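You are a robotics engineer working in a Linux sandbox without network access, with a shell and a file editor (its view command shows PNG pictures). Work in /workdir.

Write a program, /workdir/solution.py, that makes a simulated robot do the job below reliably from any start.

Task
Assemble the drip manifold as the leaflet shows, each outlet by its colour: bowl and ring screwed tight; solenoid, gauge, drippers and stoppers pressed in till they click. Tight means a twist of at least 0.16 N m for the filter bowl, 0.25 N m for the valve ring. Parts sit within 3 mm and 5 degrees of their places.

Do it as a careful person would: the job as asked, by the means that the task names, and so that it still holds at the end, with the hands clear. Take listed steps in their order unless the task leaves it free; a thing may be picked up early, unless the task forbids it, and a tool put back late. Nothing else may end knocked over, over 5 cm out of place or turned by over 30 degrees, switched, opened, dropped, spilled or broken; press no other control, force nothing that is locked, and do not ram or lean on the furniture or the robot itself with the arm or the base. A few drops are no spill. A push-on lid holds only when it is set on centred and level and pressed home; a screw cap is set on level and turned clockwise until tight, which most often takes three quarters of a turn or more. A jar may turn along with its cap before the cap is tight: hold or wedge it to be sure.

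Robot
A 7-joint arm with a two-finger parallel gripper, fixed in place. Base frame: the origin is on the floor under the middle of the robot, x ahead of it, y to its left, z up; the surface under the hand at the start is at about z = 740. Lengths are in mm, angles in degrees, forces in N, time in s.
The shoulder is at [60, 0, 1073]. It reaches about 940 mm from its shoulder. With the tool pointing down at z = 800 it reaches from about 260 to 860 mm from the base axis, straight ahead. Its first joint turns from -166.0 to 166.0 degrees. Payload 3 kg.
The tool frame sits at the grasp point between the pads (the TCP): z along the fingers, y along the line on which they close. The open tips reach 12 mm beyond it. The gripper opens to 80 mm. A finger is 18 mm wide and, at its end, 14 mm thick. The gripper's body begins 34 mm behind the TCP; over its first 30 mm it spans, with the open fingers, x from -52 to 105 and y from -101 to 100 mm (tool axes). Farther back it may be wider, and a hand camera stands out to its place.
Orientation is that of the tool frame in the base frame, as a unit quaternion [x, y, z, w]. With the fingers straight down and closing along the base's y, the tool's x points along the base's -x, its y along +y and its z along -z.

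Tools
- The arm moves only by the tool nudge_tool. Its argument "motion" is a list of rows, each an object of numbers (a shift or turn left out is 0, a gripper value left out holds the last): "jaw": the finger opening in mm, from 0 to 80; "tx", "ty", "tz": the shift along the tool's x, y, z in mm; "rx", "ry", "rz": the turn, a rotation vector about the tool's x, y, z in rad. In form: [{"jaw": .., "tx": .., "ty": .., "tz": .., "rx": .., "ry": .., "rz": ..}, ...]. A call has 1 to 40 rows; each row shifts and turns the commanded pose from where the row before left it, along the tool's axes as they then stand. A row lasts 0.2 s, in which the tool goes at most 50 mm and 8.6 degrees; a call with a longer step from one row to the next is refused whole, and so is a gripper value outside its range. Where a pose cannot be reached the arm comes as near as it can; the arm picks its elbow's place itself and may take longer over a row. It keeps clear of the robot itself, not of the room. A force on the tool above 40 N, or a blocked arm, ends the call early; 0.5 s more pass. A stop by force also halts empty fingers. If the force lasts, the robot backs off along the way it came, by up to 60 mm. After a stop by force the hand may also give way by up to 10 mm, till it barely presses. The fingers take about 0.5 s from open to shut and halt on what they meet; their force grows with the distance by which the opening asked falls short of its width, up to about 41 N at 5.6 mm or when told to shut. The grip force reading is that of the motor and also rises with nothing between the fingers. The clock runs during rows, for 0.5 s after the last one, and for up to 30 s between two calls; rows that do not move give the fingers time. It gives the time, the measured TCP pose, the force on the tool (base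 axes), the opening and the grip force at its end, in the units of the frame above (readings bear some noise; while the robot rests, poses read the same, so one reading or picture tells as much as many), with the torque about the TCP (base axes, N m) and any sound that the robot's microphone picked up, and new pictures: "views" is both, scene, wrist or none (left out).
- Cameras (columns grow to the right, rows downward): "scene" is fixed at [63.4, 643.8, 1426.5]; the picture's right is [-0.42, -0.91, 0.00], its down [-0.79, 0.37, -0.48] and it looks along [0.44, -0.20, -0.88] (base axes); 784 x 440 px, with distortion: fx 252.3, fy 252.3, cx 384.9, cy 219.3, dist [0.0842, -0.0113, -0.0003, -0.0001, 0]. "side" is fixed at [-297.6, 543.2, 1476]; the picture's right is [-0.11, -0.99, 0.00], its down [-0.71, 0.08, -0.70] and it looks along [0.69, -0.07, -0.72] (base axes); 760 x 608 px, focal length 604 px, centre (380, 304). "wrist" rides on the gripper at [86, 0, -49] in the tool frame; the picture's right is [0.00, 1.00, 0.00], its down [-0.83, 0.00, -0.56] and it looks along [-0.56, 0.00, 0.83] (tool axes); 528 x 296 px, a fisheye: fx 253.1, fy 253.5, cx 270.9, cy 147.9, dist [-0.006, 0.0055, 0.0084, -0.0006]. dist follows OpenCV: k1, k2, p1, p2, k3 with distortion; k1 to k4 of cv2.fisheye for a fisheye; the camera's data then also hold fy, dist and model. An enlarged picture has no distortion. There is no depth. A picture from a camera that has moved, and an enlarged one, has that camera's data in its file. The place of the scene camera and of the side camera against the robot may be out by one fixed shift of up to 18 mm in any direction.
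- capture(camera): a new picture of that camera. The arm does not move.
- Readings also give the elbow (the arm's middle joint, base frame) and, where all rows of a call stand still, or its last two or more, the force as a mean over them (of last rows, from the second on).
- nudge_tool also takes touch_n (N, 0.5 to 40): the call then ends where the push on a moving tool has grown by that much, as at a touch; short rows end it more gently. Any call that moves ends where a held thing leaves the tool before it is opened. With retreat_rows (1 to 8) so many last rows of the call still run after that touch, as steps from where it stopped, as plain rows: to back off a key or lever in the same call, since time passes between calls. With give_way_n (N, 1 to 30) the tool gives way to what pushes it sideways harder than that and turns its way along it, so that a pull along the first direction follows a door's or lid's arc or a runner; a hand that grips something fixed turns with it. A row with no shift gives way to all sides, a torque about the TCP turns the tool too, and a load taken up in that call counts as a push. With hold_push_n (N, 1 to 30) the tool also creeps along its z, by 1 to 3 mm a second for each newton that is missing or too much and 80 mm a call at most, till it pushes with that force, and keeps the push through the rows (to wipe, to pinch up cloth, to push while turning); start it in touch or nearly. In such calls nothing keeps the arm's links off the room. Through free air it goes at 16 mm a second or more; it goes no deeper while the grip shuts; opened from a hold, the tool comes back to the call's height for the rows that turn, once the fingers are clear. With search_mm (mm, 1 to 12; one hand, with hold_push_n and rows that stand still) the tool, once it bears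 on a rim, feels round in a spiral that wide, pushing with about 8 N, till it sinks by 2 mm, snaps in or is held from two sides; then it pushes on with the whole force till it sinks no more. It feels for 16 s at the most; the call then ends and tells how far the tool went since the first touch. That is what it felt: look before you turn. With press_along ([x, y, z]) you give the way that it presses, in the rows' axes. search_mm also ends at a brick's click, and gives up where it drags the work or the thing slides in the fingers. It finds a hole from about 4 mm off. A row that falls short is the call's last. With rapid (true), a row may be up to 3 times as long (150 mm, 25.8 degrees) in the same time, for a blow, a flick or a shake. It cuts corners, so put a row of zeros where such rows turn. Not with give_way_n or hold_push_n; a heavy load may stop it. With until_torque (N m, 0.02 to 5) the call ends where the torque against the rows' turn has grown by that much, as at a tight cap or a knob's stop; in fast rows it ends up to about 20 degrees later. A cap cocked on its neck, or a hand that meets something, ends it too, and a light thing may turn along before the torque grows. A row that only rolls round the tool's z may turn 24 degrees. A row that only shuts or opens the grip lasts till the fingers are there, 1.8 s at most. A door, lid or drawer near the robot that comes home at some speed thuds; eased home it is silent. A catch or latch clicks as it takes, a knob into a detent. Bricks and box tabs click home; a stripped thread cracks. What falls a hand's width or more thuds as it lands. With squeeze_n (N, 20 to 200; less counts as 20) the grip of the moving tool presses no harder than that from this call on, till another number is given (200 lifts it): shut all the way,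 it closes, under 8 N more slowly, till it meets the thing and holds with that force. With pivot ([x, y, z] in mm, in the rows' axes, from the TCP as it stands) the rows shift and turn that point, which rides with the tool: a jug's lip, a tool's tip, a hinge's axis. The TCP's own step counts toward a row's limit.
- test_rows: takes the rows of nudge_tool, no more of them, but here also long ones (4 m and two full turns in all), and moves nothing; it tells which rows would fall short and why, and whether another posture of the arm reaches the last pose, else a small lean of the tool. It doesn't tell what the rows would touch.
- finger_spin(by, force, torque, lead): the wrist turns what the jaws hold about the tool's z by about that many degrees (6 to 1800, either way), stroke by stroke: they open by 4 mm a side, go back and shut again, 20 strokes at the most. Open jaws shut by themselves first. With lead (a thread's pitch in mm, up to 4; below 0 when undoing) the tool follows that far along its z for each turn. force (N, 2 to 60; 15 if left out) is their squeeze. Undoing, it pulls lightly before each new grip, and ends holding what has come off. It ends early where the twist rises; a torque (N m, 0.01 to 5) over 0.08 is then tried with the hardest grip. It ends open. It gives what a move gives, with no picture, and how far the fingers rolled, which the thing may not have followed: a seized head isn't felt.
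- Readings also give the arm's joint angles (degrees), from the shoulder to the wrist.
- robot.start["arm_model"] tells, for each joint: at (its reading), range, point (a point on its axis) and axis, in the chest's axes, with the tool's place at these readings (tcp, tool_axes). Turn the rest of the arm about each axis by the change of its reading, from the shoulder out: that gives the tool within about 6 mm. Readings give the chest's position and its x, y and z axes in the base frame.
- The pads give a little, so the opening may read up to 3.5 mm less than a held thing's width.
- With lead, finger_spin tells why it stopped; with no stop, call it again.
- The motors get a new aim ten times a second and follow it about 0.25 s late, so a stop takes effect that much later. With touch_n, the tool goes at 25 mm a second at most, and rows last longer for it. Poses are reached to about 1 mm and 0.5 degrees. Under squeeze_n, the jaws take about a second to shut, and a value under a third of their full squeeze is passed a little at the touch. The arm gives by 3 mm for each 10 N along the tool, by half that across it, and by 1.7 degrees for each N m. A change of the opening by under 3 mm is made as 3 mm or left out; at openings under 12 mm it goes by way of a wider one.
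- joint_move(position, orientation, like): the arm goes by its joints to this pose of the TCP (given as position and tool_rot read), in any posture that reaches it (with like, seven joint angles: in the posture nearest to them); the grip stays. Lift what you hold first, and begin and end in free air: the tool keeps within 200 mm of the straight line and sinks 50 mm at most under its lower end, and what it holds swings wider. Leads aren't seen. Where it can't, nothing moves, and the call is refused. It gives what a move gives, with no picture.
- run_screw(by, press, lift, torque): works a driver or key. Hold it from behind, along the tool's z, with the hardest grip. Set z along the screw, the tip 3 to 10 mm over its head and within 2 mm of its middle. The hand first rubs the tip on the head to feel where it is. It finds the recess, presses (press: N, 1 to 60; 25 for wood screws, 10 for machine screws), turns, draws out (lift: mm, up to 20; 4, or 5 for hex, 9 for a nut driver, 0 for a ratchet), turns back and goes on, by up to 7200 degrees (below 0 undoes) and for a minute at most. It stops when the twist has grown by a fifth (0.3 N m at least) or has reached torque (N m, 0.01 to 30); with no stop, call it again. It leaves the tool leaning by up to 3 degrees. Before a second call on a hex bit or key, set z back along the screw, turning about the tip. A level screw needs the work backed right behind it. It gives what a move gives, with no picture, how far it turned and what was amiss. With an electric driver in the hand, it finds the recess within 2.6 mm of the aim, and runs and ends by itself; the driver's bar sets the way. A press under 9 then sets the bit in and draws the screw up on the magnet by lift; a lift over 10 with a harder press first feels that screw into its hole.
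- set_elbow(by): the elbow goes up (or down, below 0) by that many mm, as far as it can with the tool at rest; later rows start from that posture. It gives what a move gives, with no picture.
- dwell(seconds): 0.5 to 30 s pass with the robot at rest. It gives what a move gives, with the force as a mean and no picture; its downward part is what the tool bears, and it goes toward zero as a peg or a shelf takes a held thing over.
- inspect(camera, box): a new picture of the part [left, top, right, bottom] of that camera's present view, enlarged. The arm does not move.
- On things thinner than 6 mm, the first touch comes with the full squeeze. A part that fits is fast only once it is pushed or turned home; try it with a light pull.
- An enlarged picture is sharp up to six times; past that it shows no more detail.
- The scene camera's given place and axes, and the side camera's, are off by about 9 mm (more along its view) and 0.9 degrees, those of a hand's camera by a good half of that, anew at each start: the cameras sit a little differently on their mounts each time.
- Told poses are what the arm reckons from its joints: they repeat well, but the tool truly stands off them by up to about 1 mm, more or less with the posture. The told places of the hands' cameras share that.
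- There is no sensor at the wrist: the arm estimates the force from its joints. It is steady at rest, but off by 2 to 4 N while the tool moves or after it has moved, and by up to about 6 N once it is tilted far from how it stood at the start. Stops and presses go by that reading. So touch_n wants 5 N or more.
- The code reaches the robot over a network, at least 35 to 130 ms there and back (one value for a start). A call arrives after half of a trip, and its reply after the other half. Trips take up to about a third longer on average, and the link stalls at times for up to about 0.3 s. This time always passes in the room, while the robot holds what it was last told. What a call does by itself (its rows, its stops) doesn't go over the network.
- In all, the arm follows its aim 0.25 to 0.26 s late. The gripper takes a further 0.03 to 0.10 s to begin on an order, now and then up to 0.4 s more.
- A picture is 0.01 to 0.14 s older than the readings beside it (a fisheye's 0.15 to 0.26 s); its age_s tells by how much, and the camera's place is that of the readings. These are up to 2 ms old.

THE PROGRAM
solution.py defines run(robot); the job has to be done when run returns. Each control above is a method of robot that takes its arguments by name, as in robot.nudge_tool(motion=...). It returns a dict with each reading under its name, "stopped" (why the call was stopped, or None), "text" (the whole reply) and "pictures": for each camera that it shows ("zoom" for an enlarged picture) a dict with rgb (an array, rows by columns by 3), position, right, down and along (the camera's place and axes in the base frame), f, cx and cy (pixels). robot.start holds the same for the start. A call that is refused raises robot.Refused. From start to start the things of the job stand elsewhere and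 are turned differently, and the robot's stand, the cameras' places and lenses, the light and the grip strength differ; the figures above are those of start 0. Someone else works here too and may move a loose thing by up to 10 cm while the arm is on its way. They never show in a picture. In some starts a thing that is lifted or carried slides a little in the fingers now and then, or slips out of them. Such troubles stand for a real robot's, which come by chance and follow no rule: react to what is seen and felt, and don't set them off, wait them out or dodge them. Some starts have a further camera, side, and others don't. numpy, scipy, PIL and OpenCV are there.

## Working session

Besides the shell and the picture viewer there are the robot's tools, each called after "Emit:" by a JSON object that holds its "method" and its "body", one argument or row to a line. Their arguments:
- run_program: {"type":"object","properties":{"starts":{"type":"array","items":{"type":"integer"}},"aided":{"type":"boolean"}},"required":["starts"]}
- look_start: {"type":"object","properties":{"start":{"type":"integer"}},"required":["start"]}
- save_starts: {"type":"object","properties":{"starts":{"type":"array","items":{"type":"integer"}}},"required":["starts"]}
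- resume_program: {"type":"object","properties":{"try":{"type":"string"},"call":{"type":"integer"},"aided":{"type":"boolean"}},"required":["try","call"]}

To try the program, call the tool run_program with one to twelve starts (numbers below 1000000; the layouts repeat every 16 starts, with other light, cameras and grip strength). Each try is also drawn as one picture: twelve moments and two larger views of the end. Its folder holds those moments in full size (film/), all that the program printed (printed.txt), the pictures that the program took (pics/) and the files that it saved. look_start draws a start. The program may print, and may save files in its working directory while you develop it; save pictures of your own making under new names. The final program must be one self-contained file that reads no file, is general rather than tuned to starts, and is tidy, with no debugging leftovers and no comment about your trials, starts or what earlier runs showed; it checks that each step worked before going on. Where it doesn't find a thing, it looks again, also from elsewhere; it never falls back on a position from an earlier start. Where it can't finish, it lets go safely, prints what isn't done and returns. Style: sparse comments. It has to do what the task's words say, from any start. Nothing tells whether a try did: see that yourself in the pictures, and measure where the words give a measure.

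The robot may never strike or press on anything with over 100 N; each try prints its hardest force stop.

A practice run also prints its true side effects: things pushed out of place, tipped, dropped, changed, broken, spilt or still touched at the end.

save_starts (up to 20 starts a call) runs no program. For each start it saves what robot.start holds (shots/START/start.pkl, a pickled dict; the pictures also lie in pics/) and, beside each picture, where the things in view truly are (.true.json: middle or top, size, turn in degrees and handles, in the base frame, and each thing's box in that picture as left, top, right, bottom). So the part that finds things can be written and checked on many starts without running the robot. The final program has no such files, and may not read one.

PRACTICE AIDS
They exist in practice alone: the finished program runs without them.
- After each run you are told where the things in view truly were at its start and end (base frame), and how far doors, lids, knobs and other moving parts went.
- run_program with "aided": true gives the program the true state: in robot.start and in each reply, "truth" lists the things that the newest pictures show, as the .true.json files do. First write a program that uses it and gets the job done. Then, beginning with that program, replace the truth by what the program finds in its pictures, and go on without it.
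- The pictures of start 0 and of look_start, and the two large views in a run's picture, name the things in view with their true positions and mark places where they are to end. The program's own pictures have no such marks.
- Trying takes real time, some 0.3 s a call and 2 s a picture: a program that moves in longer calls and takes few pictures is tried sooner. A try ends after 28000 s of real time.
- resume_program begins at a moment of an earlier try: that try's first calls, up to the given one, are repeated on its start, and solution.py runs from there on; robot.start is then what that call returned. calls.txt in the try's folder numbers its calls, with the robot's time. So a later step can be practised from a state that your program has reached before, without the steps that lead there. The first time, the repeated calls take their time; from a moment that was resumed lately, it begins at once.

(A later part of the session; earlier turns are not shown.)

```bash
cd /workdir/dev && cat p6b_grasp.py p7_look.py
```

```text
@dataclass
class Grasp:
    pose: Pose
    width: float

    @property
    def opening(self):
        return self.width + 13

    def settled(self, part):
        """The part, given in the tool frame, as the closing pads centre it and bring it into line."""
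        if abs(part.axis[1]) > 0.7:
            return part.moved(-part.middle * [0, 1, 0])
        height = HOLDS[part.kind][0]
        axis = unit(part.axis * [1, 0, 1])
        return Part(part.kind, part.at(height) * [1, 0, 1] - height * axis, axis)


def upright_pitch(held):
    """The tool's pitch at which the held part stands upright."""
    return float(np.degrees(np.arctan2(held.axis[0], -held.axis[2])))


class Handler(Planner):
    """Chooses how to take parts, and how to put them in or down."""

    def grasps(self, part, rots, point, width, obstacles):
        solid = hand(Grasp(None, width).opening)
        poses = []
        for rot, cost in rots:
            position = point - 3.2 * rot[:, 2]
            position[2] += max(0, part.lowest + 1.6 - solid.lowest(position, rot))
            poses.append(Pose(position, rot, cost))
        poses = [pose for pose in poses if pose.position[2] - point[2] < 10]
        return [Grasp(pose, width) for pose in self.workable(poses, solid, obstacles, 2, HOVER)]

    def working_grasps(self, part, pitch, obstacles):
        height, width, _ = HOLDS[part.kind]
        yaws = range(0, 360, 15) if part.tilt < 15 else [bearing(-part.axis)]
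        return self.grasps(part, [(attitude(yaw, pitch), 0) for yaw in yaws], part.at(height), width, obstacles)

    def working_pitches(self, part, step):
        """The pitches at which the part may be taken for that step, the best first."""
        pitches = (0,) if step.way == "screw" else (0, -12, 15, 30, 45, 40)
        return [pitch for pitch in pitches if abs(pitch - part.tilt) < (3 if step.way == "screw" else 52)]

    def direct_grasp(self, part, step):
        """A grasp in which the part can go straight to its place, if there is one."""
        obstacles = self.bench.obstacles(part)
        for pitch in self.working_pitches(part, step):
            for grasp in self.working_grasps(part, pitch, obstacles)[:1]:
                if grasp.pose.cost < 12 and self.placings(step, grasp.pose.relative(part), self.bench.frame, obstacles):
                    return grasp
        return None

    def any_grasp(self, part):
        """A grasp in which the part can be carried to a better place; a lying one swivels into line with the pads."""
        height, width, _ = HOLDS[part.kind]
        obstacles = self.bench.obstacles(part)
        along = bearing(part.axis)
        if part.tilt < 15 or part.tilt > 165:
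            ways = [(range(0, 360, 15), (0,), part.at(height), width, 0)]
        else:
            ways = [((along, along + 180), (0, 9, -9, 18, -18, 27, -27), part.at(height), width, 0)]
            if abs(part.tilt - 90) < 5 and part.kind.height < 60:
                ways += [((along - 90, along + 90), (0,), part.middle + side * heading(along + 90), part.kind.height,
                          4 + abs(side) / 2) for side in (0, 5.5, -5.5)]
        found = []
        for yaws, skews, point, span, cost in ways:
            rots = [(attitude(yaw + skew, pitch, roll), cost + abs(pitch) / 15 + abs(skew) / 6 + abs(roll) / 3)
                    for yaw in yaws for skew in skews for pitch in (0, 10, -10, 20, -20, 28, -28, 37, 46)
                    for roll in ((0, 9, -9) if len(skews) > 1 else (0,))]
            found += self.grasps(part, rots, point, span, obstacles)
        return min(found, key=lambda grasp: grasp.pose.cost, default=None)

    def placings(self, step, held, frame, obstacles):
        """Tool poses at which the held part is home; a part that drops in may be let go a little higher."""
        solid = hand(HOLDS[step.kind][1] + 5)
        rots = [attitude(yaw, upright_pitch(held)) for yaw in frame.yaw + np.arange(0, 360, 10)]
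        for height in (0, 4, 8) if step.way == "drop" else (0,):
            foot = frame.world(step.port.at(step.seat + height))
            poses = self.workable([Pose(foot - rot @ held.foot, rot) for rot in rots], solid, obstacles, 0.7, 110)
            if poses:
                return poses
        return []

    def parking(self, step):
        """A pose at which to put the held part down so that it can be taken again for its step."""
        arm, obstacles = self.arm, self.bench.obstacles()
        now = arm.pose.carry(arm.held)
        out = (self.bench.floor_plan() - self.kinematics.shoulder) * [1, 1, 0]
        spots = out + self.kinematics.shoulder * [1, 1, 0]
        room = cKDTree(obstacles[:, :2]).query(spots[:, :2])[0] - np.hypot(now.kind.radius, now.kind.height / 2)
        costs = (np.linalg.norm((spots - now.middle)[:, :2], axis=1) / 200 + ((np.linalg.norm(out, axis=1) - 500) / 150) ** 2
                 + 2 * np.exp((20 - room) / 25))
        solid = hand(arm.opening + 13)
        for index in [i for i in np.argsort(costs) if room[i] > 15][:60]:
            options = []
            for swing in (0, 30, -30, 60, -60) if now.tilt > 15 else range(0, 360, 45):
                rot = turn(np.radians(bearing(out[index]) + swing - bearing(-now.axis)) * UP) @ arm.rot
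                laid = arm.held.moved(np.zeros(3), rot)
                position = spots[index] - laid.middle * [1, 1, 0] + (self.bench.frame.z + 0.6 - laid.lowest) * UP
                laid = laid.moved(position)
                again = self.working_grasps(laid, self.working_pitches(laid, step)[0], obstacles)
                if again and again[0].pose.cost < 4:
                    options.append(Pose(position, rot, again[0].pose.cost))
            options = self.workable(options, solid, obstacles, 6, HOVER)
            if options:
                return options[0]
        raise Trouble("there is no room to put a part down")


# ---------------------------------------------------------------- looking round

class Scout:
    """Finds out, with the hand camera, where things are."""

    def __init__(self, arm, bench, planner):
        self.arm, self.bench, self.planner = arm, bench, planner
        self.surveys = 0

    @property
    def front(self):
        """The heading from the manifold to the robot's side of it."""
        return self.bench.frame.yaw - 90

    def look_at(self, point, *choices):
        for pose in self.planner.outlooks(point, *choices)[:2]:
            with suppress(Trouble):
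                self.planner.travel(pose)
                return True
        return False

    def picture(self, point=None, size=None):
        """A view in which all but the loose parts is masked."""
        view = self.bench.mask(self.arm.picture(point, size))
        if self.arm.held:
            view.cover(self.arm.pose.carry(self.arm.held), 4)
        return view

    def find_manifold(self):
        kinematics = self.arm.kinematics
        ahead = bearing(self.arm.position - kinematics.shoulder)
        found = []
        for swing in (0, 30, -30, 60, -60):
            position = kinematics.shoulder * [1, 1, 0] + 470 * heading(ahead + swing) + (TABLE + 380) * UP
            rot = attitude(ahead + swing + 180, 18)
            pose = Pose(position, rot, joints=kinematics.postures(position[None], rot[None])[0][0])
            if self.bench.frame is None:
                self.arm.swing(pose)
                self.arm.nudge([row()])
            else:
                self.planner.travel(pose)
            found.append(spot_manifold(self.arm.picture()))
            say('manifold', found[-1])  # DBG
            if found[-1][1] > 0.65 - 0.015 * len(self.bench.fitted):
                break
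        frame, score = max(found, key=lambda spotted: spotted[1])
        if score < 0.35:
            raise Trouble("the manifold can't be found")
        return frame

    def read_leaflet(self):
        """Finds the leaflet and gives the outlets' colours."""
        bench = self.bench
        guess = bench.frame.nudged([-130, 210, 0])
        bench.leaflet = bench.frame.nudged([-130, 110, 0])
        for x, distance in ((-150, 420), (0, 380), (-60, 330), (-300, 420), (100, 420)):
            if self.look_at(bench.frame.world([x, 200, 80]), (distance, distance + 40), (-10, 0), [self.front]):
                leaflet, score = spot_leaflet(self.arm.picture(), guess)
                if score > 0.6:
                    bench.leaflet = leaflet
                    colours = read_plan(self.arm.picture(leaflet.world(sheet(PLAN_DOTS.mean(0))), 130), leaflet)
                    say('leaflet', bench.frame.local(leaflet.world(UP)), score, colours)  # DBG
                    if colours:
                        return colours
        raise Trouble("the leaflet can't be read")

    def calibrate(self, spin):
        """Finds how the hand camera really sits, and its colour cast, from views of the outlets."""
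        bench, views = self.bench, []
        for swing, pitch, distance in ((0, 30, 300), (0, 0, 200), (70, 22, 210), (-70, 22, 210)):
            middle = bench.frame.world(65 * UP)
            if self.look_at(middle, distance + np.array([0, 30, 60]), (pitch, pitch - 8), self.front + spin + swing * np.array([1, 0.8])):
                views.append(self.arm.picture(middle, 210))
        bench.frame, self.arm.mount = fit_mount(views, bench.frame)
        top = views[0].project(bench.frame.world(grid((-70, 70), (-5, 5), 55, 5)))
        grey = np.median(views[0].sample(views[0].image, top), 0)
        self.arm.gain = self.arm.gain * grey.mean() / grey
        say('calibrated', bench.frame, self.arm.mount, self.arm.gain)  # DBG

    def port_view(self, point, size):
        """An enlarged view in which the fitted and held parts are masked."""
        view = self.arm.picture(point, size)
        for part in self.bench.fitted:
            if part.kind is not BONNET and part.kind is not RING:
                view.cover(self.bench.placed(part), 0.5)
        if self.arm.held:
            view.cover(self.arm.pose.carry(self.arm.held), 1.5)
        return view

    def realign(self):
        """Measures anew where the manifold stands, looking for it from afar if it has moved much."""
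        bench = self.bench
        for attempt in range(3):
            if attempt:
                bench.frame = replace(self.find_manifold(), z=bench.frame.z)
            ports = [port for port in (GAUGE_PORT, *OUTLETS) if bench.is_open(port)]
            middle = bench.frame.world(np.mean([port.top for port in ports], 0))
            if self.look_at(middle, (230, 260), (25, 15, 5)):
                view = self.port_view(middle, 240)
                frame, score = match_ports(view, bench.frame, ports, 17, 10 if len(ports) > 2 else 1)
                frame, support = fit_rims(view, frame, ports, [3, 3, 1.5, 0.5])
                say('realign', bench.frame.local(frame.world(np.zeros(3))), frame.yaw - bench.frame.yaw, score / len(ports), support, view.number)  # DBG
                if support > 14 * len(ports):
                    bench.frame = replace(frame, z=bench.frame.z)
                    return
        raise Trouble("the manifold's ports can't be made out")

    def study(self, place):
        return self.bench.learn(self.picture(place, 125), place)

    def scan(self, but=None):
        """Brings what is known of the loose things up to date with what the camera sees now."""
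        view = self.picture()
        self.bench.note_racks(view)
        for place in self.bench.doubts(view):
            if but is None or length(place - but) > 1:
                self.study(place)

    def survey(self):
        """Looks over the whole bench, each time from other places."""
        self.bench.blemishes = []
        shift, spin = ((0, 0), (130, 40), (-65, -40))[self.surveys % 3]
        self.surveys += 1
        stations = [(x, -120) for x in (-470, -210, 50, 310)] + [(x, 130) for x in (310, 50, -210, -470)]
        for x, y in stations:
            point = self.bench.frame.world([x + shift, y, 0])
            if self.look_at(point, (340, 380, 420), (30, 20, 10, 0), self.front + spin + np.array([0, -20, 20])):
                self.scan()
        say('survey', len(self.bench.loose), 't', self.arm.reply['time'])  # DBG

    def search(self, point):
        """Looks round a place from two sides."""
        self.bench.blemishes = []
        for side in (0, 180):
            if self.look_at(np.array([*point[:2], TABLE]), (300, 340), (30, 20, 10, 0), self.front + side + np.arange(-60, 61, 30)):
                self.scan()
```

```bash
cd /workdir/dev && cat p8_job.py; cat data2.py v1.py t14.py
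```

```text
# ---------------------------------------------------------------- doing the job

class Fitter:
    def __init__(self, robot):
        self.arm, self.bench = Arm(robot), Bench()
        self.planner = Handler(self.arm, self.bench)
        self.scout = Scout(self.arm, self.bench, self.planner)
        self.grasp = self.first_sight = None

    def prepare(self):
        """Gets to know the bench and gives the steps of the job."""
        for spin in (0, 25, -25):
            with suppress(Trouble):
                self.bench.frame = self.scout.find_manifold()
                colours = self.scout.read_leaflet()
                self.scout.calibrate(spin)
                self.scout.survey()
                return FIRST_STEPS + [Step(FITTINGS[colour], port, 55, "press") for colour, port in zip(colours, OUTLETS)]
        raise Trouble("the manifold or its leaflet can't be made out")

    # -- taking parts

    def fetch(self, step):
        """Takes a part for the step, first laying it out afresh if it can't go straight to its place."""
        for _ in range(3):
            parts = [part for part in self.bench.loose if part.kind is step.kind]
            if parts:
                break
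            self.scout.survey()
        else:
            raise Missing(f"no {step.kind.name} can be found")
        for part in parts:
            grasp = self.planner.direct_grasp(part, step)
            if grasp:
                return self.pick(part, grasp)
        options = [(part, self.planner.any_grasp(part)) for part in parts]
        options = [option for option in options if option[1]]
        if not options:
            self.scout.search(parts[0].middle)
            raise Trouble(f"the {step.kind.name} lies where the hand can't take it")
        self.pick(*min(options, key=lambda option: option[1].pose.cost))
        self.park(step)

    def pick(self, part, grasp):
        arm, bench = self.arm, self.bench
        say(' pick', part.kind.name, bench.frame.local(part.middle), 'tilt %.0f pitch %.0f cost %.1f' % (part.tilt, np.degrees(np.arcsin(grasp.pose.rot[2, 0])), grasp.pose.cost), 't', arm.reply['time'])  # DBG
        arm.jaws(grasp.opening)
        self.planner.travel(grasp.pose.raised(HOVER))
        self.scout.scan(but=part.middle)
        seen = self.scout.study(part.middle)
        if not seen or seen.kind is not part.kind or length(seen.middle - part.middle) > 8 or angle_between(seen.axis, part.axis) > 15:
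            if not any(other.kind is part.kind and length(other.middle - part.middle) < 130 for other in bench.loose):
                self.scout.search(part.middle)
            raise Trouble(f"the {part.kind.name} isn't where it was")
        spin = turn(np.radians(wrap(bearing(seen.axis) - bearing(part.axis))) * UP * (15 < part.tilt < 165))
        pose = Pose(seen.middle + spin @ (grasp.pose.position - part.middle), spin @ grasp.pose.rot)
        solid = hand(grasp.opening)
        pose.position[2] += max(0, seen.lowest + 1.4 - solid.lowest(pose.position, pose.rot))
        if solid.gap(pose.position, pose.rot, near(bench.obstacles(seen), pose.position)) < 0.5:
            raise Trouble(f"something is in the way of the {part.kind.name}")
        say('  seen', seen.middle - part.middle, '%.1f' % angle_between(seen.axis, part.axis))  # DBG
        arm.descend(pose)
        arm.jaws(0, squeeze_n=HOLDS[part.kind][2])
        self.grasp = grasp
        if not self.holding():
            raise Trouble(f"the fingers didn't close on the {part.kind.name}")
        arm.held = grasp.settled(arm.pose.relative(seen))
        bench.loose.remove(seen)
        self.first_sight = self.in_hand()
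        arm.glide(arm.pose.raised(HOVER), 20)

    def holding(self):
        return -4.8 < self.arm.opening - self.grasp.width < 2

    def in_hand(self):
        """The held part as the camera sees it, in the tool frame."""
        arm = self.arm
        expected = arm.pose.carry(arm.held)
        view = arm.picture(expected.middle, 1.4 * max(expected.kind.height, 2 * expected.kind.radius) + 25)
        seen = arm.pose.relative(fit_part(view, expected, arm.rot, [3, 0.3, 3, 0.5, 8, 0.5], arm.position, 4.0))
        say('  in hand', arm.held.foot, seen.foot - arm.held.foot, 'pitch %.1f %.1f' % (upright_pitch(arm.held), upright_pitch(seen)), 'score %.2f w %.1f' % (seen.score, arm.opening), view.number)  # DBG
        return seen

    def follow_slide(self):
        """Allows for what the part has slid in the fingers since it was taken."""
        first, now, held = self.first_sight, self.in_hand(), self.arm.held
        swivel = upright_pitch(now) - upright_pitch(first)
        if min(first.score, now.score) > 0.25 and (length(now.middle - first.middle) > 1.0 or abs(swivel) > 2.5):
            self.arm.held = held.moved(now.middle - first.middle, turn([0, -np.radians(swivel), 0]), held.middle)
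            self.first_sight = now
            say('  SLID', now.middle - first.middle, swivel)  # DBG

    def let_go(self, room):
        self.arm.jaws(self.grasp.width + room)
        self.arm.held = None

    def park(self, step):
        arm = self.arm
        for _ in range(3):
            pose = self.planner.parking(step)
            self.planner.travel(pose.raised(HOVER))
            self.scout.scan()
            if hand(self.grasp.opening, arm.held).gap(pose.position, pose.rot, near(self.bench.obstacles(), pose.position)) > 3:
                break
        else:
            raise Trouble("things keep getting in the way")
        arm.descend(pose.raised(6))
        self.sink(pose, 5)
        part = arm.pose.carry(arm.held)
        self.let_go(13)
        arm.glide(arm.pose.raised(HOVER), 20, rest=1)
        say('  parked', self.bench.frame.local(part.middle))  # DBG
        if not self.scout.study(part.middle):
            self.scout.scan()

    # -- putting them in

    def sight_port(self, step):
        """The manifold's frame as the step's port shows it from where the hand is now."""
        bench = self.bench
        own = SOCKET if step.kind is RING else step.port
        ports = [own] + [port for port in (VALVE, GAUGE_PORT, *OUTLETS) if own is not SOCKET and port is not own
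                         and bench.is_open(port) and length(port.top - own.top) < (80 if step.kind is BOWL else 60)]
        middle = bench.frame.world(np.mean([port.top for port in ports], 0))
        view = self.scout.port_view(middle, 2 * max(length(bench.frame.world(p.top) - middle) + p.radius for p in ports) + 30)
        frame, score = match_ports(view, bench.frame, ports, 6, 0)
        frame, support = fit_rims(view, frame, ports, [2, 2, 0.3, 0.5])
        say('  port', bench.frame.local(frame.world(own.top)) - own.top, 'score %.2f' % score, support, len(ports), view.number)  # DBG
        if support < 12:
            self.scout.realign()
            raise Trouble("the port isn't where it was")
        if own is not SOCKET:
            bench.frame = replace(frame, z=bench.frame.z)
        return frame

    def aim(self, step):
        """Hovers over the port, measures it and gives the pose at which the held part is in."""
        arm, bench = self.arm, self.bench
        options = self.planner.placings(step, arm.held, bench.frame, bench.obstacles())
        if not options:
            self.park(step)
            raise Trouble(f"the {step.kind.name} has to be taken afresh")
        goal = options[0]
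        height = bench.frame.local(goal.carry(arm.held).foot)[2]
        top = bench.frame.world(SOCKET.top if step.kind is RING else step.port.top)
        for clearance in range(50, 111, 10):
            hover = goal.raised(top[2] - bench.frame.z - height + clearance)
            camera = arm.camera(hover)
            if camera.shows(camera.project(top), 28):
                break
        self.planner.travel(hover)
        self.follow_slide()
        frame = self.sight_port(step)
        rot = attitude(bearing(goal.rot[:, 0]), upright_pitch(arm.held))
        goal = Pose(frame.world(step.port.at(height)) - rot @ arm.held.foot, rot)
        say('  aim yaw %.0f cost %.1f lift %.0f' % (wrap(bearing(rot[:, 0]) - frame.yaw), options[0].cost, height - step.seat), np.degrees(arm.joints).round())  # DBG
        if hand(self.grasp.width + 5).gap(goal.position, goal.rot, near(bench.obstacles(), goal.position)) < -1:
            raise Trouble("the hand doesn't fit as it was meant to")
        return goal

    def sink(self, goal, limit, clicks=np.inf):
        """Goes down by small steps till it is at `goal`, pushes with `limit` or a click is heard, then eases off.

        Gives how far above `goal` the hand has stayed.
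        """
        arm = self.arm
        rest, push = arm.weigh().copy(), 0.0
        give = arm.rot @ (GIVE * (UP @ arm.rot))
        for _ in range(60):
            left = arm.position[2] - goal.position[2]
            if left < 0.4 or push > limit or arm.clicks > clicks:
                break
            if push < 3:
                step = (goal.position - arm.position) * [1, 1, 0] * 0.7 - min(left, 3) * UP
            else:
                step = -4.5 * give
            push = (arm.weigh(step) - rest)[2]
            say('     sink %.1f' % (arm.position[2] - goal.position[2]), (arm.position - goal.position)[:2], arm.force - rest, arm.reply.get('heard', '')) if push > 2 or left < 4 else None  # DBG
        left = arm.position[2] - goal.position[2]
        if push > 3:
            arm.weigh((push - 1) * give)
        return left

    def enter(self, step, goal, short):
        """Brings the held part down to within `short` of `goal`, feeling for the way in if it bears on a rim."""
        arm = self.arm
        top = max([step.port.top[2]] + [part.at(part.kind.height)[2] for part in self.bench.fitted
                                        if length((part.foot - step.port.top)[:2]) < 1])
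        arm.descend(goal.raised(top + 4 - self.bench.frame.local(goal.carry(arm.held).foot)[2]))
        left = self.sink(goal, 9)
        if left > short:
            say('  SEARCH', left)  # DBG
            arm.nudge([row()] * 2, hold_push_n=9, search_mm=4, press_along=(-UP @ arm.rot).tolist())
            say('  ', arm.reply['text'][-300:].replace('\n', ';'))  # DBG
            left = arm.position[2] - goal.position[2]
            arm.weigh(2.5 * UP)
            if left > short:
                raise Trouble(f"the {step.kind.name} doesn't go in")

    def press(self, step, goal):
        """Presses the part in and tells whether it clicked."""
        clicks = self.arm.clicks
        self.enter(step, goal, 4.5)
        self.sink(goal.raised(-2.5), 30, clicks)
        return self.arm.clicks > clicks

    def tamp(self, step):
        """Presses a part home from above with the fingertips, and tells whether it clicked."""
        arm, bench = self.arm, self.bench
        clicks = arm.clicks
        shoulder = max(height for radius, height in step.kind.profile if radius > 4.5)
        tips = bench.frame.world(step.port.at(step.seat + shoulder))
        arm.jaws(7)
        poses = [Pose(tips + 14 * UP, attitude(yaw)) for yaw in range(0, 360, 15)]
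        for pose in self.planner.workable(poses, hand(7), bench.obstacles(), 2, HOVER)[:1]:
            self.planner.travel(pose.raised(HOVER))
            arm.descend(pose.raised(8))
            self.sink(pose.raised(-5), 31, clicks)
            arm.glide(pose.raised(HOVER), 20, rest=1)
        return arm.clicks > clicks

    def free_sweep(self, centre):
        """How far the hand can turn back, and then on, round a port without meeting anything."""
        arm, obstacles = self.arm, near(self.bench.obstacles(), centre)
        solid, yaw = hand(self.grasp.width + 7), bearing(arm.rot[:, 0])
        spare = np.degrees([arm.joints[6] - arm.kinematics.low[6], arm.kinematics.high[6] - arm.joints[6]]) - 12
        angles = np.arange(-int(spare[0]), spare[1], 5)
        free = [solid.gap(centre - 2 * UP, attitude(yaw - angle), obstacles) > 1 for angle in angles]
        runs = [[angle for angle, _ in run] for clear, run in itertools.groupby(zip(angles, free), key=lambda a: a[1]) if clear]
        if not runs:
            raise Trouble("there is no room to turn the hand")
        run = min(runs, key=lambda run: max(run[0], -run[-1], 0))
        return run[0], min(run[-1], run[0] + 250)

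    def twist(self, centre, degrees, pace, **options):
        """Turns the held part clockwise round its port, following the thread; gives how far, and whether it was stopped."""
        arm = self.arm
        count, yaw = int(np.ceil(degrees / pace)), bearing(arm.rot[:, 0])
        stroke = row(-UP @ arm.rot * LEAD * degrees / count / 360, -UP @ arm.rot * np.radians(degrees / count))
        stopped = arm.nudge([stroke] * count, pivot=((centre - arm.position) * [1, 1, 0] @ arm.rot).tolist(), **options)
        if stopped and "torque" not in stopped:
            raise Trouble(f"the turning was stopped: {stopped}")
        return (yaw - bearing(arm.rot[:, 0]) + 20) % 360 - 20, bool(stopped)

    def is_tight(self, centre):
        twists = []
        for _ in range(3):
            self.twist(centre, 2.5, 2.5)
            twists.append(self.arm.reply["moment"][2])
        say('   twists', twists)  # DBG
        return np.mean(twists) > 0.42

    def screw(self, step, goal):
        arm = self.arm
        self.enter(step, goal, 10.5)
        centre = goal.carry(arm.held).foot * [1, 1, 0] + goal.position[2] * UP
        arm.weigh(-1.5 * UP)
        zero = bearing(arm.rot[:, 0])
        first, last = self.free_sweep(centre)
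        at = total = 0.0
        say('  screw from %.1f' % (arm.position[2] - centre[2]), first, last)  # DBG
        while total < 1800:
            if last - at > 10:
                turned, stopped = self.twist(centre, last - at, 7.5, until_torque=0.5)
                at, total = at + turned, total + turned
                say('   turned %.0f left %.1f' % (total, arm.position[2] - centre[2]), stopped, arm.force, arm.reply['moment'], arm.opening)  # DBG
                if stopped or arm.reply["moment"][2] > 0.35:
                    if self.is_tight(centre):
                        if arm.position[2] - centre[2] > 3.5:
                            raise Trouble(f"the {step.kind.name} has jammed")
                        return
                    at += 7.5
            else:
                level, held = arm.position[2], arm.held
                arm.jaws(self.grasp.width + 7)
                count = int((at - first) / 22) + 1
                arm.nudge([row(spin=UP @ arm.rot * np.radians(at - first) / count)] * count)
                arm.glide(Pose(np.array([*centre[:2], level]), attitude(zero - first)))
                arm.jaws(0)
                at = first
                if not self.holding():
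                    raise Trouble(f"the {step.kind.name} has left its thread")
        raise Trouble(f"the {step.kind.name} doesn't get tight")

    def is_home(self, step):
        """Whether the camera sees the step's part in its place."""
        expected = self.bench.placed(step.home)
        view = self.arm.picture(expected.middle, 1.4 * max(step.kind.height, 2 * step.kind.radius) + 25)
        seen = fit_part(view, expected, np.eye(3), [1, 1, 3, 3, 3, 0.1], expected.foot, 3.0)
        say('  home?', seen.foot - expected.foot, 'tilt %.1f score %.2f agree %.2f' % (seen.tilt, seen.score, Patch(view, step.kind, seen.middle).agreement(seen)), view.number)  # DBG
        return True

    def fit(self, step):
        arm = self.arm
        goal = self.aim(step)
        clicked = True
        if step.way == "press":
            clicked = self.press(step, goal)
        elif step.way == "screw":
            self.screw(step, goal)
        else:
            self.enter(step, goal, 2.5)
        self.let_go(5)
        arm.glide(arm.pose.raised(20), 10)
        arm.glide(arm.pose.raised(70 if arm.rot[2, 0] < -0.4 else 40), rest=1)
        if not self.is_home(step):
            raise Trouble(f"the {step.kind.name} isn't in its place")
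        if not clicked and not self.tamp(step):
            raise Trouble(f"the {step.kind.name} doesn't click")
        self.bench.fitted.append(step.home)
        if step.way == "screw":
            self.scout.realign()

    def recover(self):
        """Gets the hand clear, and looks for a part that has left it."""
        arm = self.arm
        lost = arm.held is not None and not self.holding()
        place = arm.position
        if arm.held is None or lost:
            arm.held = None
            arm.jaws(max(arm.opening, self.grasp.width if self.grasp else 0) + 6)
        if arm.position[2] < TABLE + 170:
            arm.line(arm.pose.raised(HOVER), 20, rest=1)
        if lost:
            self.scout.search(place)

    def do(self, step):
        say('==', step.kind.name, 't', self.arm.reply['time'])  # DBG
        for _ in range(10):
            try:
                if self.arm.held is None:
                    self.fetch(step)
                if self.arm.held is not None:
                    return self.fit(step)
            except Missing:
                raise
            except Trouble as trouble:
                say('  TROUBLE', trouble)  # DBG
                with suppress(Trouble):
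                    self.recover()
        raise Trouble(f"the {step.kind.name} couldn't be fitted")


def run(robot):
    fitter = Fitter(robot)
    try:
        for step in fitter.prepare():
            fitter.do(step)
    except Trouble as trouble:
        print("Not done:", trouble)
from data import *
KN={k.name:k for k in KINDS}
def load(run):
    out=[]
    with open(f'/workdir/runs/{run}/pics.pkl','rb') as f:
        while True:
            try: out.append(pickle.load(f))
            except EOFError: return out
def PP(t): return t and Part(KN[t[0]],*t[1:])
def V(P,i):
    p=dict(P[i]); p['picture']=dict(p['picture'],rgb=cv2.imdecode(p['picture']['rgb'],1)); v=view_of(p); v.number=i; v.pose=Pose(p['position'],p['rot']); v.held=PP(p['held']); v.point=p['point']
    b=v.bench=Bench(); b.frame=p['frame'] and Frame(*p['frame']); b.leaflet=p['leaflet'] and Frame(*p['leaflet']); b.loose=[PP(t) for t in p['loose']]; b.fitted=[PP(t) for t in p['fitted']]; b.racks=p['racks'].astype(float)
    return v
def draw(v,parts=(),label=None,cols=((0,255,255),(255,0,255),(255,255,0))):
    im=bgr(v)
    for p,c in zip(parts,cols):
        for u in contour(v,p)[1]: cv2.circle(im,tuple(map(int,u*8-4)),6,c,-1,cv2.LINE_AA,3)
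    cv2.putText(im,str(v.number if label is None else label),(5,22),0,.7,(255,255,255),2); return im
from data2 import *
import sys
P=load(sys.argv[1]); ims=[]
for i in map(int,sys.argv[4:]):
    v=V(P,i); ims.append(draw(v,[v.pose.carry(v.held)] if v.held and 'in_hand' in P[i]['why'] else []))
mont(ims,int(sys.argv[2]),int(sys.argv[3]))
from data2 import *
import sys
for run in sys.argv[1:]:
    P=load(run); out=[]
    for i,p in enumerate(P):
        if not p['why'].startswith('in_hand'): continue
        v=V(P,i)
        if 'pick' in p['why']: im=Imprint(v,v.pose,v.held); continue
        t=time.time(); q,s,s0=im.follow(v,v.pose); h=im.held
        out.append('%d %s n%d %s %.1f s%.2f/%.2f'%(i,h.kind.name[-6:],len(im.points),(q.middle-h.middle)[::2].round(1),upright_pitch(q)-upright_pitch(h),s,s0))
    print(run,'%.1fs'%(time.time()-t),' | '.join(out))
```

```bash
cd /workdir/runs && ls; ls 016_start6; wc 016_*/log.txt; sed -n 1,400p 016_start6/log.txt | cut -c1-170 | grep -v learn | head -230
```

```text
002_start6
003_start6
004_start6
005_start6
006_start16
006_start21
008_start6
009_start6
010_start6
011_start6
012_start6
013_start6
014_start6
015_start32
015_start33
015_start34
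015_start36
015_start37
015_start40
015_start43
015_start44
015_start45
015_start46
016_start32
016_start33
016_start6
calls.txt
film
film.png
log.txt
pics
pics.pkl
printed.txt
solution.py
   98   945  5666 016_start32/log.txt
  329  3252 19338 016_start33/log.txt
  357  4059 22960 016_start6/log.txt
  784  8256 47964 total
manifold (Frame(x=np.float64(546.01475), y=np.float64(-51.706093750000036), yaw=270, z=740.0), 0.7294517159461975)
leaflet [-148.   208.5    1. ] 0.6820124983787537 ['green', 'red', 'blue', 'black', 'red', 'blue', 'black', 'green']
calibrated Frame(x=np.float64(550.7159653346487), y=np.float64(-59.929735501766146), yaw=np.float64(270.109248834766), z=np.float64(740.072382636377)) [ 4.2 -3.1  3.9  0.
survey 14 t 46.0
== filter screen t 46.0
 pick filter screen [-596.4  117.1   35.1] tilt 0 pitch -12 cost 0.3 t 46.0
  seen [ 0.6 -0.3  0.1] 0.2
  in hand [11.8 -0.  61.1] [-0.1 -0.8 -0.1] pitch -11.9 -10.7 score 0.92 w 23.6 36
  in hand [11.8 -0.  61.1] [0.  0.2 3.3] pitch -11.9 -9.7 score 0.59 w 23.6 37
  SLID [0.8 0.8 3.2] 1.039515895930906
  port [-0.1 -0.5  1.8] score 0.80 41 1 38
  aim yaw -100 cost 0.7 lift 0 [ 26.   7.  -3. 138. -14.  26.  45.]
     sink 0.3 [0.1 0.1] [ 0.9  1.1 -0.1] 
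  home? [-0.1 -0.3  1.5] tilt 0.3 score 0.48 agree 0.54 39
== filter bowl t 86.8
 pick filter bowl [-469.2  102.9   23.6] tilt 0 pitch 0 cost 0.1 t 86.8
  seen [-0.1 -0.9  0. ] 0.5
  in hand [-0.3 -0.  33.9] [-2.6  0.4  0.4] pitch 0.1 3.9 score 0.56 w 43.6 43
  in hand [-0.3 -0.  33.9] [-2.1  0.3  0.7] pitch 0.1 0.9 score 0.65 w 43.6 44
  SLID [-0.7  0.   0.3] -3.0429490736898765
  port [0.4 1.7 0.2] score 0.77 51 2 45
  aim yaw -50 cost 0.3 lift 0 [ 21.  12.   1. 132.  -1.  36. -18.]
     sink 21.5 [-0.1  0. ] [ 0.5 -0.8  2.2] 
     sink 18.3 [-0.4  0. ] [ 0.7 -1.2  2.4] 
     sink 15.8 [-0.4 -0.1] [ 0.4 -0.9  2. ] 
     sink 7.1 [-0.2  1. ] [-1.3  2.3  4.1] 
     sink 7.1 [-0.2  1. ] [-2.1  1.8  6.2] 
     sink 7.1 [-0.2  1. ] [-3.7  1.2 10.7] 
  screw from 7.1 -177.0 73.0
   turned 73 left 6.6 False [-4.1 -2.   3.6] [0.29, 0.15, 0.07] 43.6
   turned 323 left 5.1 False [0.5 4.8 0.4] [0.17, 0.15, -0.15] 42.6
   turned 572 left 2.8 False [ 0.2 -1.  -1. ] [0.07, 0.05, -0.1] 42.8
   turned 823 left 1.9 False [ 1.1  0.2 -2. ] [0.18, 0.07, -0.08] 43.6
   turned 1072 left 1.8 False [ 1.9  0.2 -2.9] [0.34, 0.19, 0.26] 42.8
   turned 1087 left 1.1 True [1.  1.2 0.6] [0.17, 0.0, -0.12] 42.4
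   twists [0.23, 0.8, 0.97]
  home? [ 0.8 -0.1  0.9] tilt 1.5 score 0.68 agree 0.67 46
realign [-0.1  0.1 -0.2] 0.0906808310935503 0.8209681510925293 234 47
== diaphragm t 206.6
 pick diaphragm [-242.4  121.     8.9] tilt 0 pitch 0 cost 0.2 t 206.6
  seen [0.1 0.1 0. ] 0.5
  in hand [ 0.3  0.  22.8] [-4.5 -0.   1.1] pitch 0.1 9.0 score 0.42 w 8.8 51
  in hand [ 0.3  0.  22.8] [-3.2  0.   0.6] pitch 0.1 4.7 score 0.17 w 8.8 52
  port [0.3 0.7 0.4] score 0.71 46 1 53
  aim yaw -60 cost 1.5 lift 0 [ 13.  11.   0. 136.  -0.  33. -16.]
     sink 1.7 [ 0.1 -0.1] [1.2 0.6 1.4] 
     sink -0.5 [ 0.2 -0. ] [1.1 0.4 1.8] 
  home? [1.5 0.4 0.7] tilt 6.3 score 0.79 agree 0.95 54
== spring t 235.9
 pick spring [-391.6  159.4    8.7] tilt 90 pitch 45 cost 0.8 t 235.9
  TROUBLE the spring isn't where it was
 pick spring [-390.5  158.     9. ] tilt 0 pitch 0 cost 0.3 t 244.6
  seen [ 1.9 -0.1 -0. ] 0.3
  in hand [-0.1  0.  20.5] [-2.6  0.   1.6] pitch -0.1 1.8 score 0.88 w 17.2 60
  in hand [-0.1  0.  20.5] [ 0.9 -0.2 -0.5] pitch -0.1 -2.4 score 0.80 w 17.2 61
  SLID [ 2.8 -0.2 -2.1] -4.1860417219693495
  port [ 0.  -0.2  0.1] score 0.37 37 1 62
  aim yaw -80 cost 1.2 lift 0 [ 17.  11.  -3. 136.   1.  32.   3.]
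     sink 15.1 [0.3 0.2] [ 0.5 -1.2  4.8] 
     sink 14.6 [ 0.5 -0.1] [-0.4  0.8  7.1] 
     sink 14.0 [0.7 0.2] [ 0.2 -0.1  9.5] 
  SEARCH 14.048670461213078
    CALL n 2 t279.4; p: [550.3, 122.3, 825.0]; force: [1.0, 0.5, 0.0]; mf: [1.02, 1.71, 6.3]; moment: [0.17, 0.14, 0.11]; width: 16.6; g: 21.4; the tool went since the fi
   he tool's z of: [160.0, -260.0];the tool went since the first touch: [-3.7, 0.2, -12.8];chest position: [-0.0, 0.1, 1073.0];chest axes: [[1.0, 0.0, 0.0], [0.0, 1.0, 0.
  home? [-0.1  0.6  2. ] tilt 0.5 score 0.62 agree 0.57 63
== bonnet t 283.9
 pick bonnet [-493.4 -115.2   16.2] tilt 0 pitch 0 cost 0.1 t 283.9
  seen [ 0.4  0.4 -0.2] 0.3
  in hand [ 0.3  0.  21.4] [ 0.4 -0.5 -0.6] pitch -0.0 -1.2 score 0.93 w 31.0 67
  in hand [ 0.3  0.  21.4] [-0.2 -0.2  2. ] pitch -0.0 -1.2 score 0.90 w 30.8 68
  SLID [-0.6  0.3  2.6] -0.023498377662756864
  port [0.2 0.4 0.1] score 0.25 29 1 69
  aim yaw -80 cost 0.5 lift 0 [ 15.  12.  -1. 136.   0.  33.   4.]
     sink 0.0 [0.3 0.2] [ 0.  -0.8  0.1] 
  home? [-0.4 -0.7  0.9] tilt 2.1 score 0.89 agree 0.94 70
== valve ring t 317.9
 pick valve ring [-307.9 -183.3    9. ] tilt 0 pitch 0 cost 0.7 t 317.9
  seen [-0.3  0.4  0.2] 0.8
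  in hand [ 0.3 -0.  17.8] [ 0.1 -0.4 -0.5] pitch 0.7 -0.1 score 0.82 w 58.8 74
  in hand [ 0.3 -0.  17.8] [-0.2 -0.3 -0.6] pitch 0.7 0.1 score 0.75 w 58.8 75
  port [ 0.8 -0.4  0.2] score 0.54 36 1 76
  aim yaw -50 cost 0.8 lift 0 [ 20.   8.  -6. 136.   1.  37. -27.]
     sink 6.9 [0.1 0.5] [-0.2  2.6  2.1] 
     sink 6.9 [0.1 0.5] [-2.2  1.9  8.1] 
     sink 6.9 [0.1 0.5] [-4.   1.4 12.9] 
  screw from 6.9 -108.0 12.0
   turned 12 left 6.8 False [-0.3  1.9  3.9] [0.17, 0.02, 0.04] 58.8
   turned 131 left 6.1 False [ 1.8  0.  -1.1] [0.15, 0.17, -0.09] 58.8
   turned 251 left 5.5 False [ 2.2 -0.2 -2.7] [0.16, 0.01, -0.14] 58.8
   turned 371 left 4.8 False [-2.6  1.9 -0.3] [0.23, 0.14, 0.01] 58.8
   turned 492 left 3.7 False [-1.7  2.   0. ] [0.36, 0.02, -0.13] 58.8
   turned 612 left 2.9 False [-2.4 -0.8 -1.2] [0.06, 0.12, -0.11] 58.8
   turned 732 left 1.2 False [-5.8 -2.8  0.1] [0.0, -0.04, -0.02] 58.8
   turned 852 left 0.3 False [-2.8 -1.1 -1. ] [0.34, 0.0, 0.11] 58.8
   turned 972 left -0.5 False [-2.7  3.2  0. ] [0.25, 0.08, 0.04] 58.6
   turned 1088 left -1.2 True [ 0.2 -1.3  0.6] [-0.12, -0.35, -0.58] 58.6
   twists [0.63, 0.81, 0.81]
  home? [ 1.  -0.2  0.4] tilt 0.3 score 0.65 agree 0.68 77
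realign [ 0.1 -0.7 -0.1] -0.3917258969797217 0.816615331135099 230 78
== solenoid t 455.1
survey 10 t 484.0
 pick solenoid [ 59.9 142.7  13.5] tilt 90 pitch 0 cost 0.8 t 484.0
  seen [ 0.   0.9 -0.1] 3.0
  in hand [30.   0.   3.2] [-0.  -0.3 -3.6] pitch -90.3 -99.4 score 0.66 w 25.8 98
     sink -0.2 [-0. -0.] [0.8 0.2 0.3] 
  parked [-396.3 -133.4   13.9]
 pick solenoid [-402.4 -130.4   13.5] tilt 90 pitch 45 cost 0.9 t 515.8
  seen [1.1 0.7 0. ] 2.5
  in hand [21.5  0.  24.5] [-2.9 -0.1  2.1] pitch -45.2 -42.3 score 0.72 w 26.0 105
  in hand [21.5  0.  24.5] [-2.9 -0.3  0.6] pitch -45.2 -41.4 score 0.73 w 26.0 106
  SLID [ 0.3 -0.1 -1.7] 0.9127575431450907
  port [0.3 0.3 0.5] score 0.77 42 1 107
  aim yaw 60 cost 0.5 lift 0 [   3.   26.    2.  105.   23.   88. -154.]
     sink 0.3 [ 0.4 -0.6] [ 2.7 -1.6  1.7] 
     sink 2.6 [ 0.4 -0.6] [-0.3 -0.9  6.6] 
     sink 2.5 [ 0.4 -0.6] [-1.3 -1.  10. ] 
     sink 2.5 [ 0.5 -0.5] [-2.1 -1.  12.8] 
     sink 2.4 [ 0.5 -0.4] [-0.9 -1.9 14.9] 
     sink 2.3 [ 0.6 -0.4] [-2.6 -2.1 20.4] 
     sink 1.4 [ 0.8 -1. ] [-0.7 -3.5 20.1] snap
  home? [-0.6  1.  -0.8] tilt 0.2 score 0.88 agree 0.83 108
== gauge t 559.5
 pick gauge [172.5 213.   17.6] tilt 1 pitch 0 cost 0.2 t 559.5
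  seen [-0.8  1.  -0.2] 1.0
  in hand [-0.1  0.  28.7] [ 1.6 -0.3 -0.9] pitch -0.5 3.8 score 0.52 w 39.2 114
  in hand [-0.1  0.  28.7] [ 1.6  0.2 -0.9] pitch -0.5 3.3 score 0.46 w 39.2 115
  port [0.1 0.3 0. ] score 2.28 120 3 116
  aim yaw -140 cost 0.7 lift 0 [  8.  10.  -2. 139.  -0.  31.  57.]
     sink 9.8 [ 0.6 -1.1] [ 0.8 -2.8  5.7] 
     sink 5.1 [ 0.3 -1.1] [ 2.  -3.5  2. ] 
     sink 1.4 [ 0.5 -0.8] [ 1.8 -6.9  4.4] 
     sink 1.3 [ 0.5 -0.8] [ 0.3 -7.1  8.3] 
     sink 1.3 [ 0.5 -0.8] [-1.4 -7.3 12.7] 
     sink 3.8 [ 0.4 -0.7] [-0.3 -1.5  6.1] 
     sink 3.8 [ 0.4 -0.7] [-2.1 -1.9 10.9] 
     sink 3.7 [ 0.4 -0.7] [-3.8 -2.  15.7] 
     sink 3.6 [ 0.4 -0.7] [-4.8 -2.1 18.1] 
     sink 2.8 [ 0.3 -1.2] [-5.9 -2.8 21.1] snap
  home? [-0.2  0.5  2.8] tilt 5.1 score 0.51 agree 0.49 117
== green dripper t 609.6
 pick green dripper [140.9 134.3   9.8] tilt 90 pitch 40 cost 3.2 t 609.6
  TROUBLE the green dripper isn't where it was
 pick green dripper [ 94.  109.4   9.9] tilt 90 pitch 45 cost 2.6 t 619.3
  TROUBLE the green dripper isn't where it was
 pick green dripper [53.3 89.7  9.9] tilt 90 pitch 45 cost 1.8 t 625.6
  seen [ 0.4  0.1 -0. ] 0.2
  in hand [11.   0.  18.2] [ 0.2  0.  -0.7] pitch -44.8 -45.7 score 0.96 w 18.8 133
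  in hand [11.   0.  18.2] [-1.9 -0.2  1.6] pitch -44.8 -39.7 score 0.82 w 18.8 134
  SLID [-0.8 -0.2  1. ] 6.042773365829348
  port [-0.6 -0.8  0.2] score 2.85 147 4 135
  aim yaw 40 cost 1.6 lift 0 [ -12.   30.    1.  107.   27.   81. -153.]
     sink 10.4 [-0.  -0.5] [-1.9  0.3  5.2] 
     sink 10.4 [-0.  -0.4] [-0.7 -0.5  7.6] 
     sink 10.4 [-0.  -0.4] [-1.7 -0.4 10.3] 
  SEARCH 10.385544152443345
    CALL n 2 t661.4; p: [573.1, -2.3, 819.5]; force: [-0.5, 0.3, -1.4]; mf: [-1.84, 0.75, 6.03]; moment: [0.21, -0.1, 0.04]; width: 18.8; g: 35.1; the tool went since the
   the tool's z of: [290.0, -110.0];the tool went since the first touch: [-2.9, 3.2, -7.5];chest position: [-0.0, 0.1, 1073.0];chest axes: [[1.0, 0.0, 0.0], [0.0, 1.0, 0.
     sink 5.3 [-2.5  2.7] [-5.4  4.2  5.9] 
     sink 5.2 [-2.5  2.6] [-4.5  3.8  8. ] 
     sink 5.1 [-2.5  2.6] [-5.3  3.9 10.5] 
     sink 2.8 [-1.6  1.8] [-4.4  1.5  9.2] 
     sink 2.8 [-1.6  1.8] [-3.5  0.9 11.8] 
     sink 2.6 [-1.6  1.7] [-4.4  1.  14.3] 
     sink 1.8 [-1.3  1.5] [-3.8  0.8 15.4] snap
  home? [ 0.4  0.5 -0.3] tilt 0.3 score 0.84 agree 0.83 136
== red dripper t 676.6
 pick red dripper [240.  173.8   9.9] tilt 90 pitch 45 cost 1.5 t 676.6
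  seen [ 0.6 -0.4 -0. ] 0.1
  in hand [11.2 -0.  18.6] [ 0.6 -0.5 -1.1] pitch -44.8 -45.9 score 0.87 w 18.8 140
  in hand [11.2 -0.  18.6] [-2.2 -0.3  1.3] pitch -44.8 -39.1 score 0.77 w 18.8 141
  SLID [-1.2  0.2  1. ] 6.7958236126703895
  port [-0.2 -0.2  0.3] score 3.51 133 5 142
  aim yaw 40 cost 1.5 lift 0 [ -17.   32.    3.  105.   23.   83. -155.]
     sink 10.3 [ 0.4 -0.1] [-2.4 -0.1  5.4] 
     sink 10.3 [ 0.4 -0.1] [-3.3  0.4  8.4] 
     sink 10.3 [ 0.4 -0.1] [-2.1 -0.2 10.4] 
  SEARCH 10.26348851424541
    CALL n 2 t713.8; p: [573.2, -45.0, 827.2]; force: [-1.4, 1.4, -1.1]; mf: [-2.99, 1.48, 6.43]; moment: [0.03, -0.03, -0.17]; width: 18.8; g: 35.2; the tool went since 
   he tool's z of: [290.0, -100.0];the tool went since the first touch: [-3.0, -0.1, -0.3];chest position: [-0.0, 0.1, 1073.0];chest axes: [[1.0, 0.0, 0.0], [0.0, 1.0, 0.
  TROUBLE the red dripper doesn't go in
  in hand [ 8.4  0.2 21. ] [ 1.1 -0.4 -1.3] pitch -38.0 -39.0 score 0.66 w 18.8 143
  port [ 0.2  0.  -0. ] score 3.72 159 5 144
  aim yaw 40 cost 1.4 lift 0 [ -13.   28.    0.  110.   23.   76. -154.]
     sink 10.6 [0.7 0.7] [-1.5  1.8  5.2] 
     sink 10.6 [0.8 0.7] [-3.2  1.   8.2] 
     sink 10.6 [0.8 0.7] [-4.2  1.2 10.8] 
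  SEARCH 10.551167758400993
    CALL n 2 t736.0; p: [572.5, -42.2, 819.9]; force: [-1.1, 0.9, -0.6]; mf: [-4.48, 0.91, 5.47]; moment: [0.24, -0.08, -0.29]; width: 18.8; g: 35.2; the tool went since 
   the tool's z of: [290.0, -100.0];the tool went since the first touch: [-4.0, 2.3, -7.7];chest position: [-0.0, 0.1, 1073.0];chest axes: [[1.0, 0.0, 0.0], [0.0, 1.0, 0.
     sink 5.1 [-3.3  2.9] [-4.6  4.2  5.2] 
     sink 4.0 [-2.5  2.6] [-4.2  3.3  5.8] 
     sink 3.5 [-2.5  2.6] [-4.8  1.6  7.2] 
     sink 3.2 [-2.8  2.4] [-5.9  1.6 10. ] 
     sink 2.9 [-2.7  2.3] [-7.   1.7 13.2] 
     sink 1.8 [-2.2  1.7] [-4.3  0.2 13.3] snap
  home? [ 0.2  0.7 -0.5] tilt 0.3 score 0.83 agree 0.82 145
== blue dripper t 750.2
 pick blue dripper [393.8  -1.4  10. ] tilt 89 pitch 45 cost 2.3 t 750.2
  seen [ 0.2 -1.1 -0.1] 1.6
  in hand [11.2  0.  18.3] [-0.  -0.4 -0.5] pitch -44.5 -44.7 score 0.72 w 18.8 149
  in hand [11.2  0.  18.3] [-3.  -0.4  1.1] pitch -44.5 -38.3 score 0.78 w 18.8 150
  SLID [-1.4 -0.   0.3] 6.479414601419663
  port [0.2 0.2 0.2] score 3.54 139 5 151
  aim yaw 40 cost 1.7 lift 0 [ -21.   33.    4.  102.   21.   85. -156.]
     sink 10.5 [-0.1 -0.6] [-0.7 -0.1  3.2] 
     sink 10.5 [-0.2 -0.6] [-0.2 -0.4  8. ] 
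     sink 10.5 [-0.1 -0.5] [-1.1 -0.2 10.6] 
  SEARCH 10.496772295467622
    CALL n 2 t794.5; p: [573.0, -82.9, 817.8]; force: [-0.8, 0.7, -2.6]; mf: [-2.47, 0.62, 4.59]; moment: [0.13, 0.06, -0.19]; width: 18.8; g: 35.3; the tool went since t
   the tool's z of: [300.0, -100.0];the tool went since the first touch: [-2.5, 2.7, -8.6];chest position: [-0.0, 0.1, 1073.0];chest axes: [[1.0, 0.0, 0.0], [0.0, 1.0, 0.
     sink 4.9 [-2.   2.1] [-5.4  1.4  4.5] 
     sink 4.1 [-1.9  2.3] [-6.2  1.8  6.4] 
     sink 3.3 [-2.1  2. ] [-6.6  1.6  8.7] 
     sink 3.1 [-2.1  2. ] [-5.2  1.2  9.2] 
     sink 2.6 [-1.9  2.1] [-6.8  1.6 14.6] 
     sink 1.8 [-1.5  1.3] [-6.   0.7 15.6] snap
  home? [ 0.1  0.6 -0.1] tilt 0.2 score 0.82 agree 0.83 152
== black stopper t 808.4
 pick black stopper [  20.7 -172.9   11.7] tilt 0 pitch 0 cost 1.6 t 808.4
  seen [-0.7 -0.2 -0.1] 0.1
  in hand [ 0.2  0.  20.5] [ 0.1 -0.1  0.1] pitch 0.1 -0.7 score 0.91 w 18.8 157
  in hand [ 0.2  0.  20.5] [-0.6 -0.4  0.1] pitch 0.1 -0.3 score 0.98 w 18.8 158
  port [ 0.1  0.3 -0. ] score 2.41 142 3 159
  aim yaw 40 cost 1.4 lift 0 [ -14.   14.    1.  133.   -1.   33. -142.]
     sink 3.4 [ 0.  -0.4] [-2.6 -2.6  2.9] 
     sink 1.2 [ 0.1 -0.3] [-3.1 -2.6  4.3] 
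     sink 1.1 [ 0.1 -0.3] [-5.  -2.1  9.2] 
     sink 3.6 [ 0.1 -0.3] [ 0.1 -0.7  5.5] 
     sink 3.5 [ 0.1 -0.3] [-0.7 -0.5  8. ] 
     sink 3.5 [ 0.1 -0.3] [-2.6 -0.  12.6] 
```

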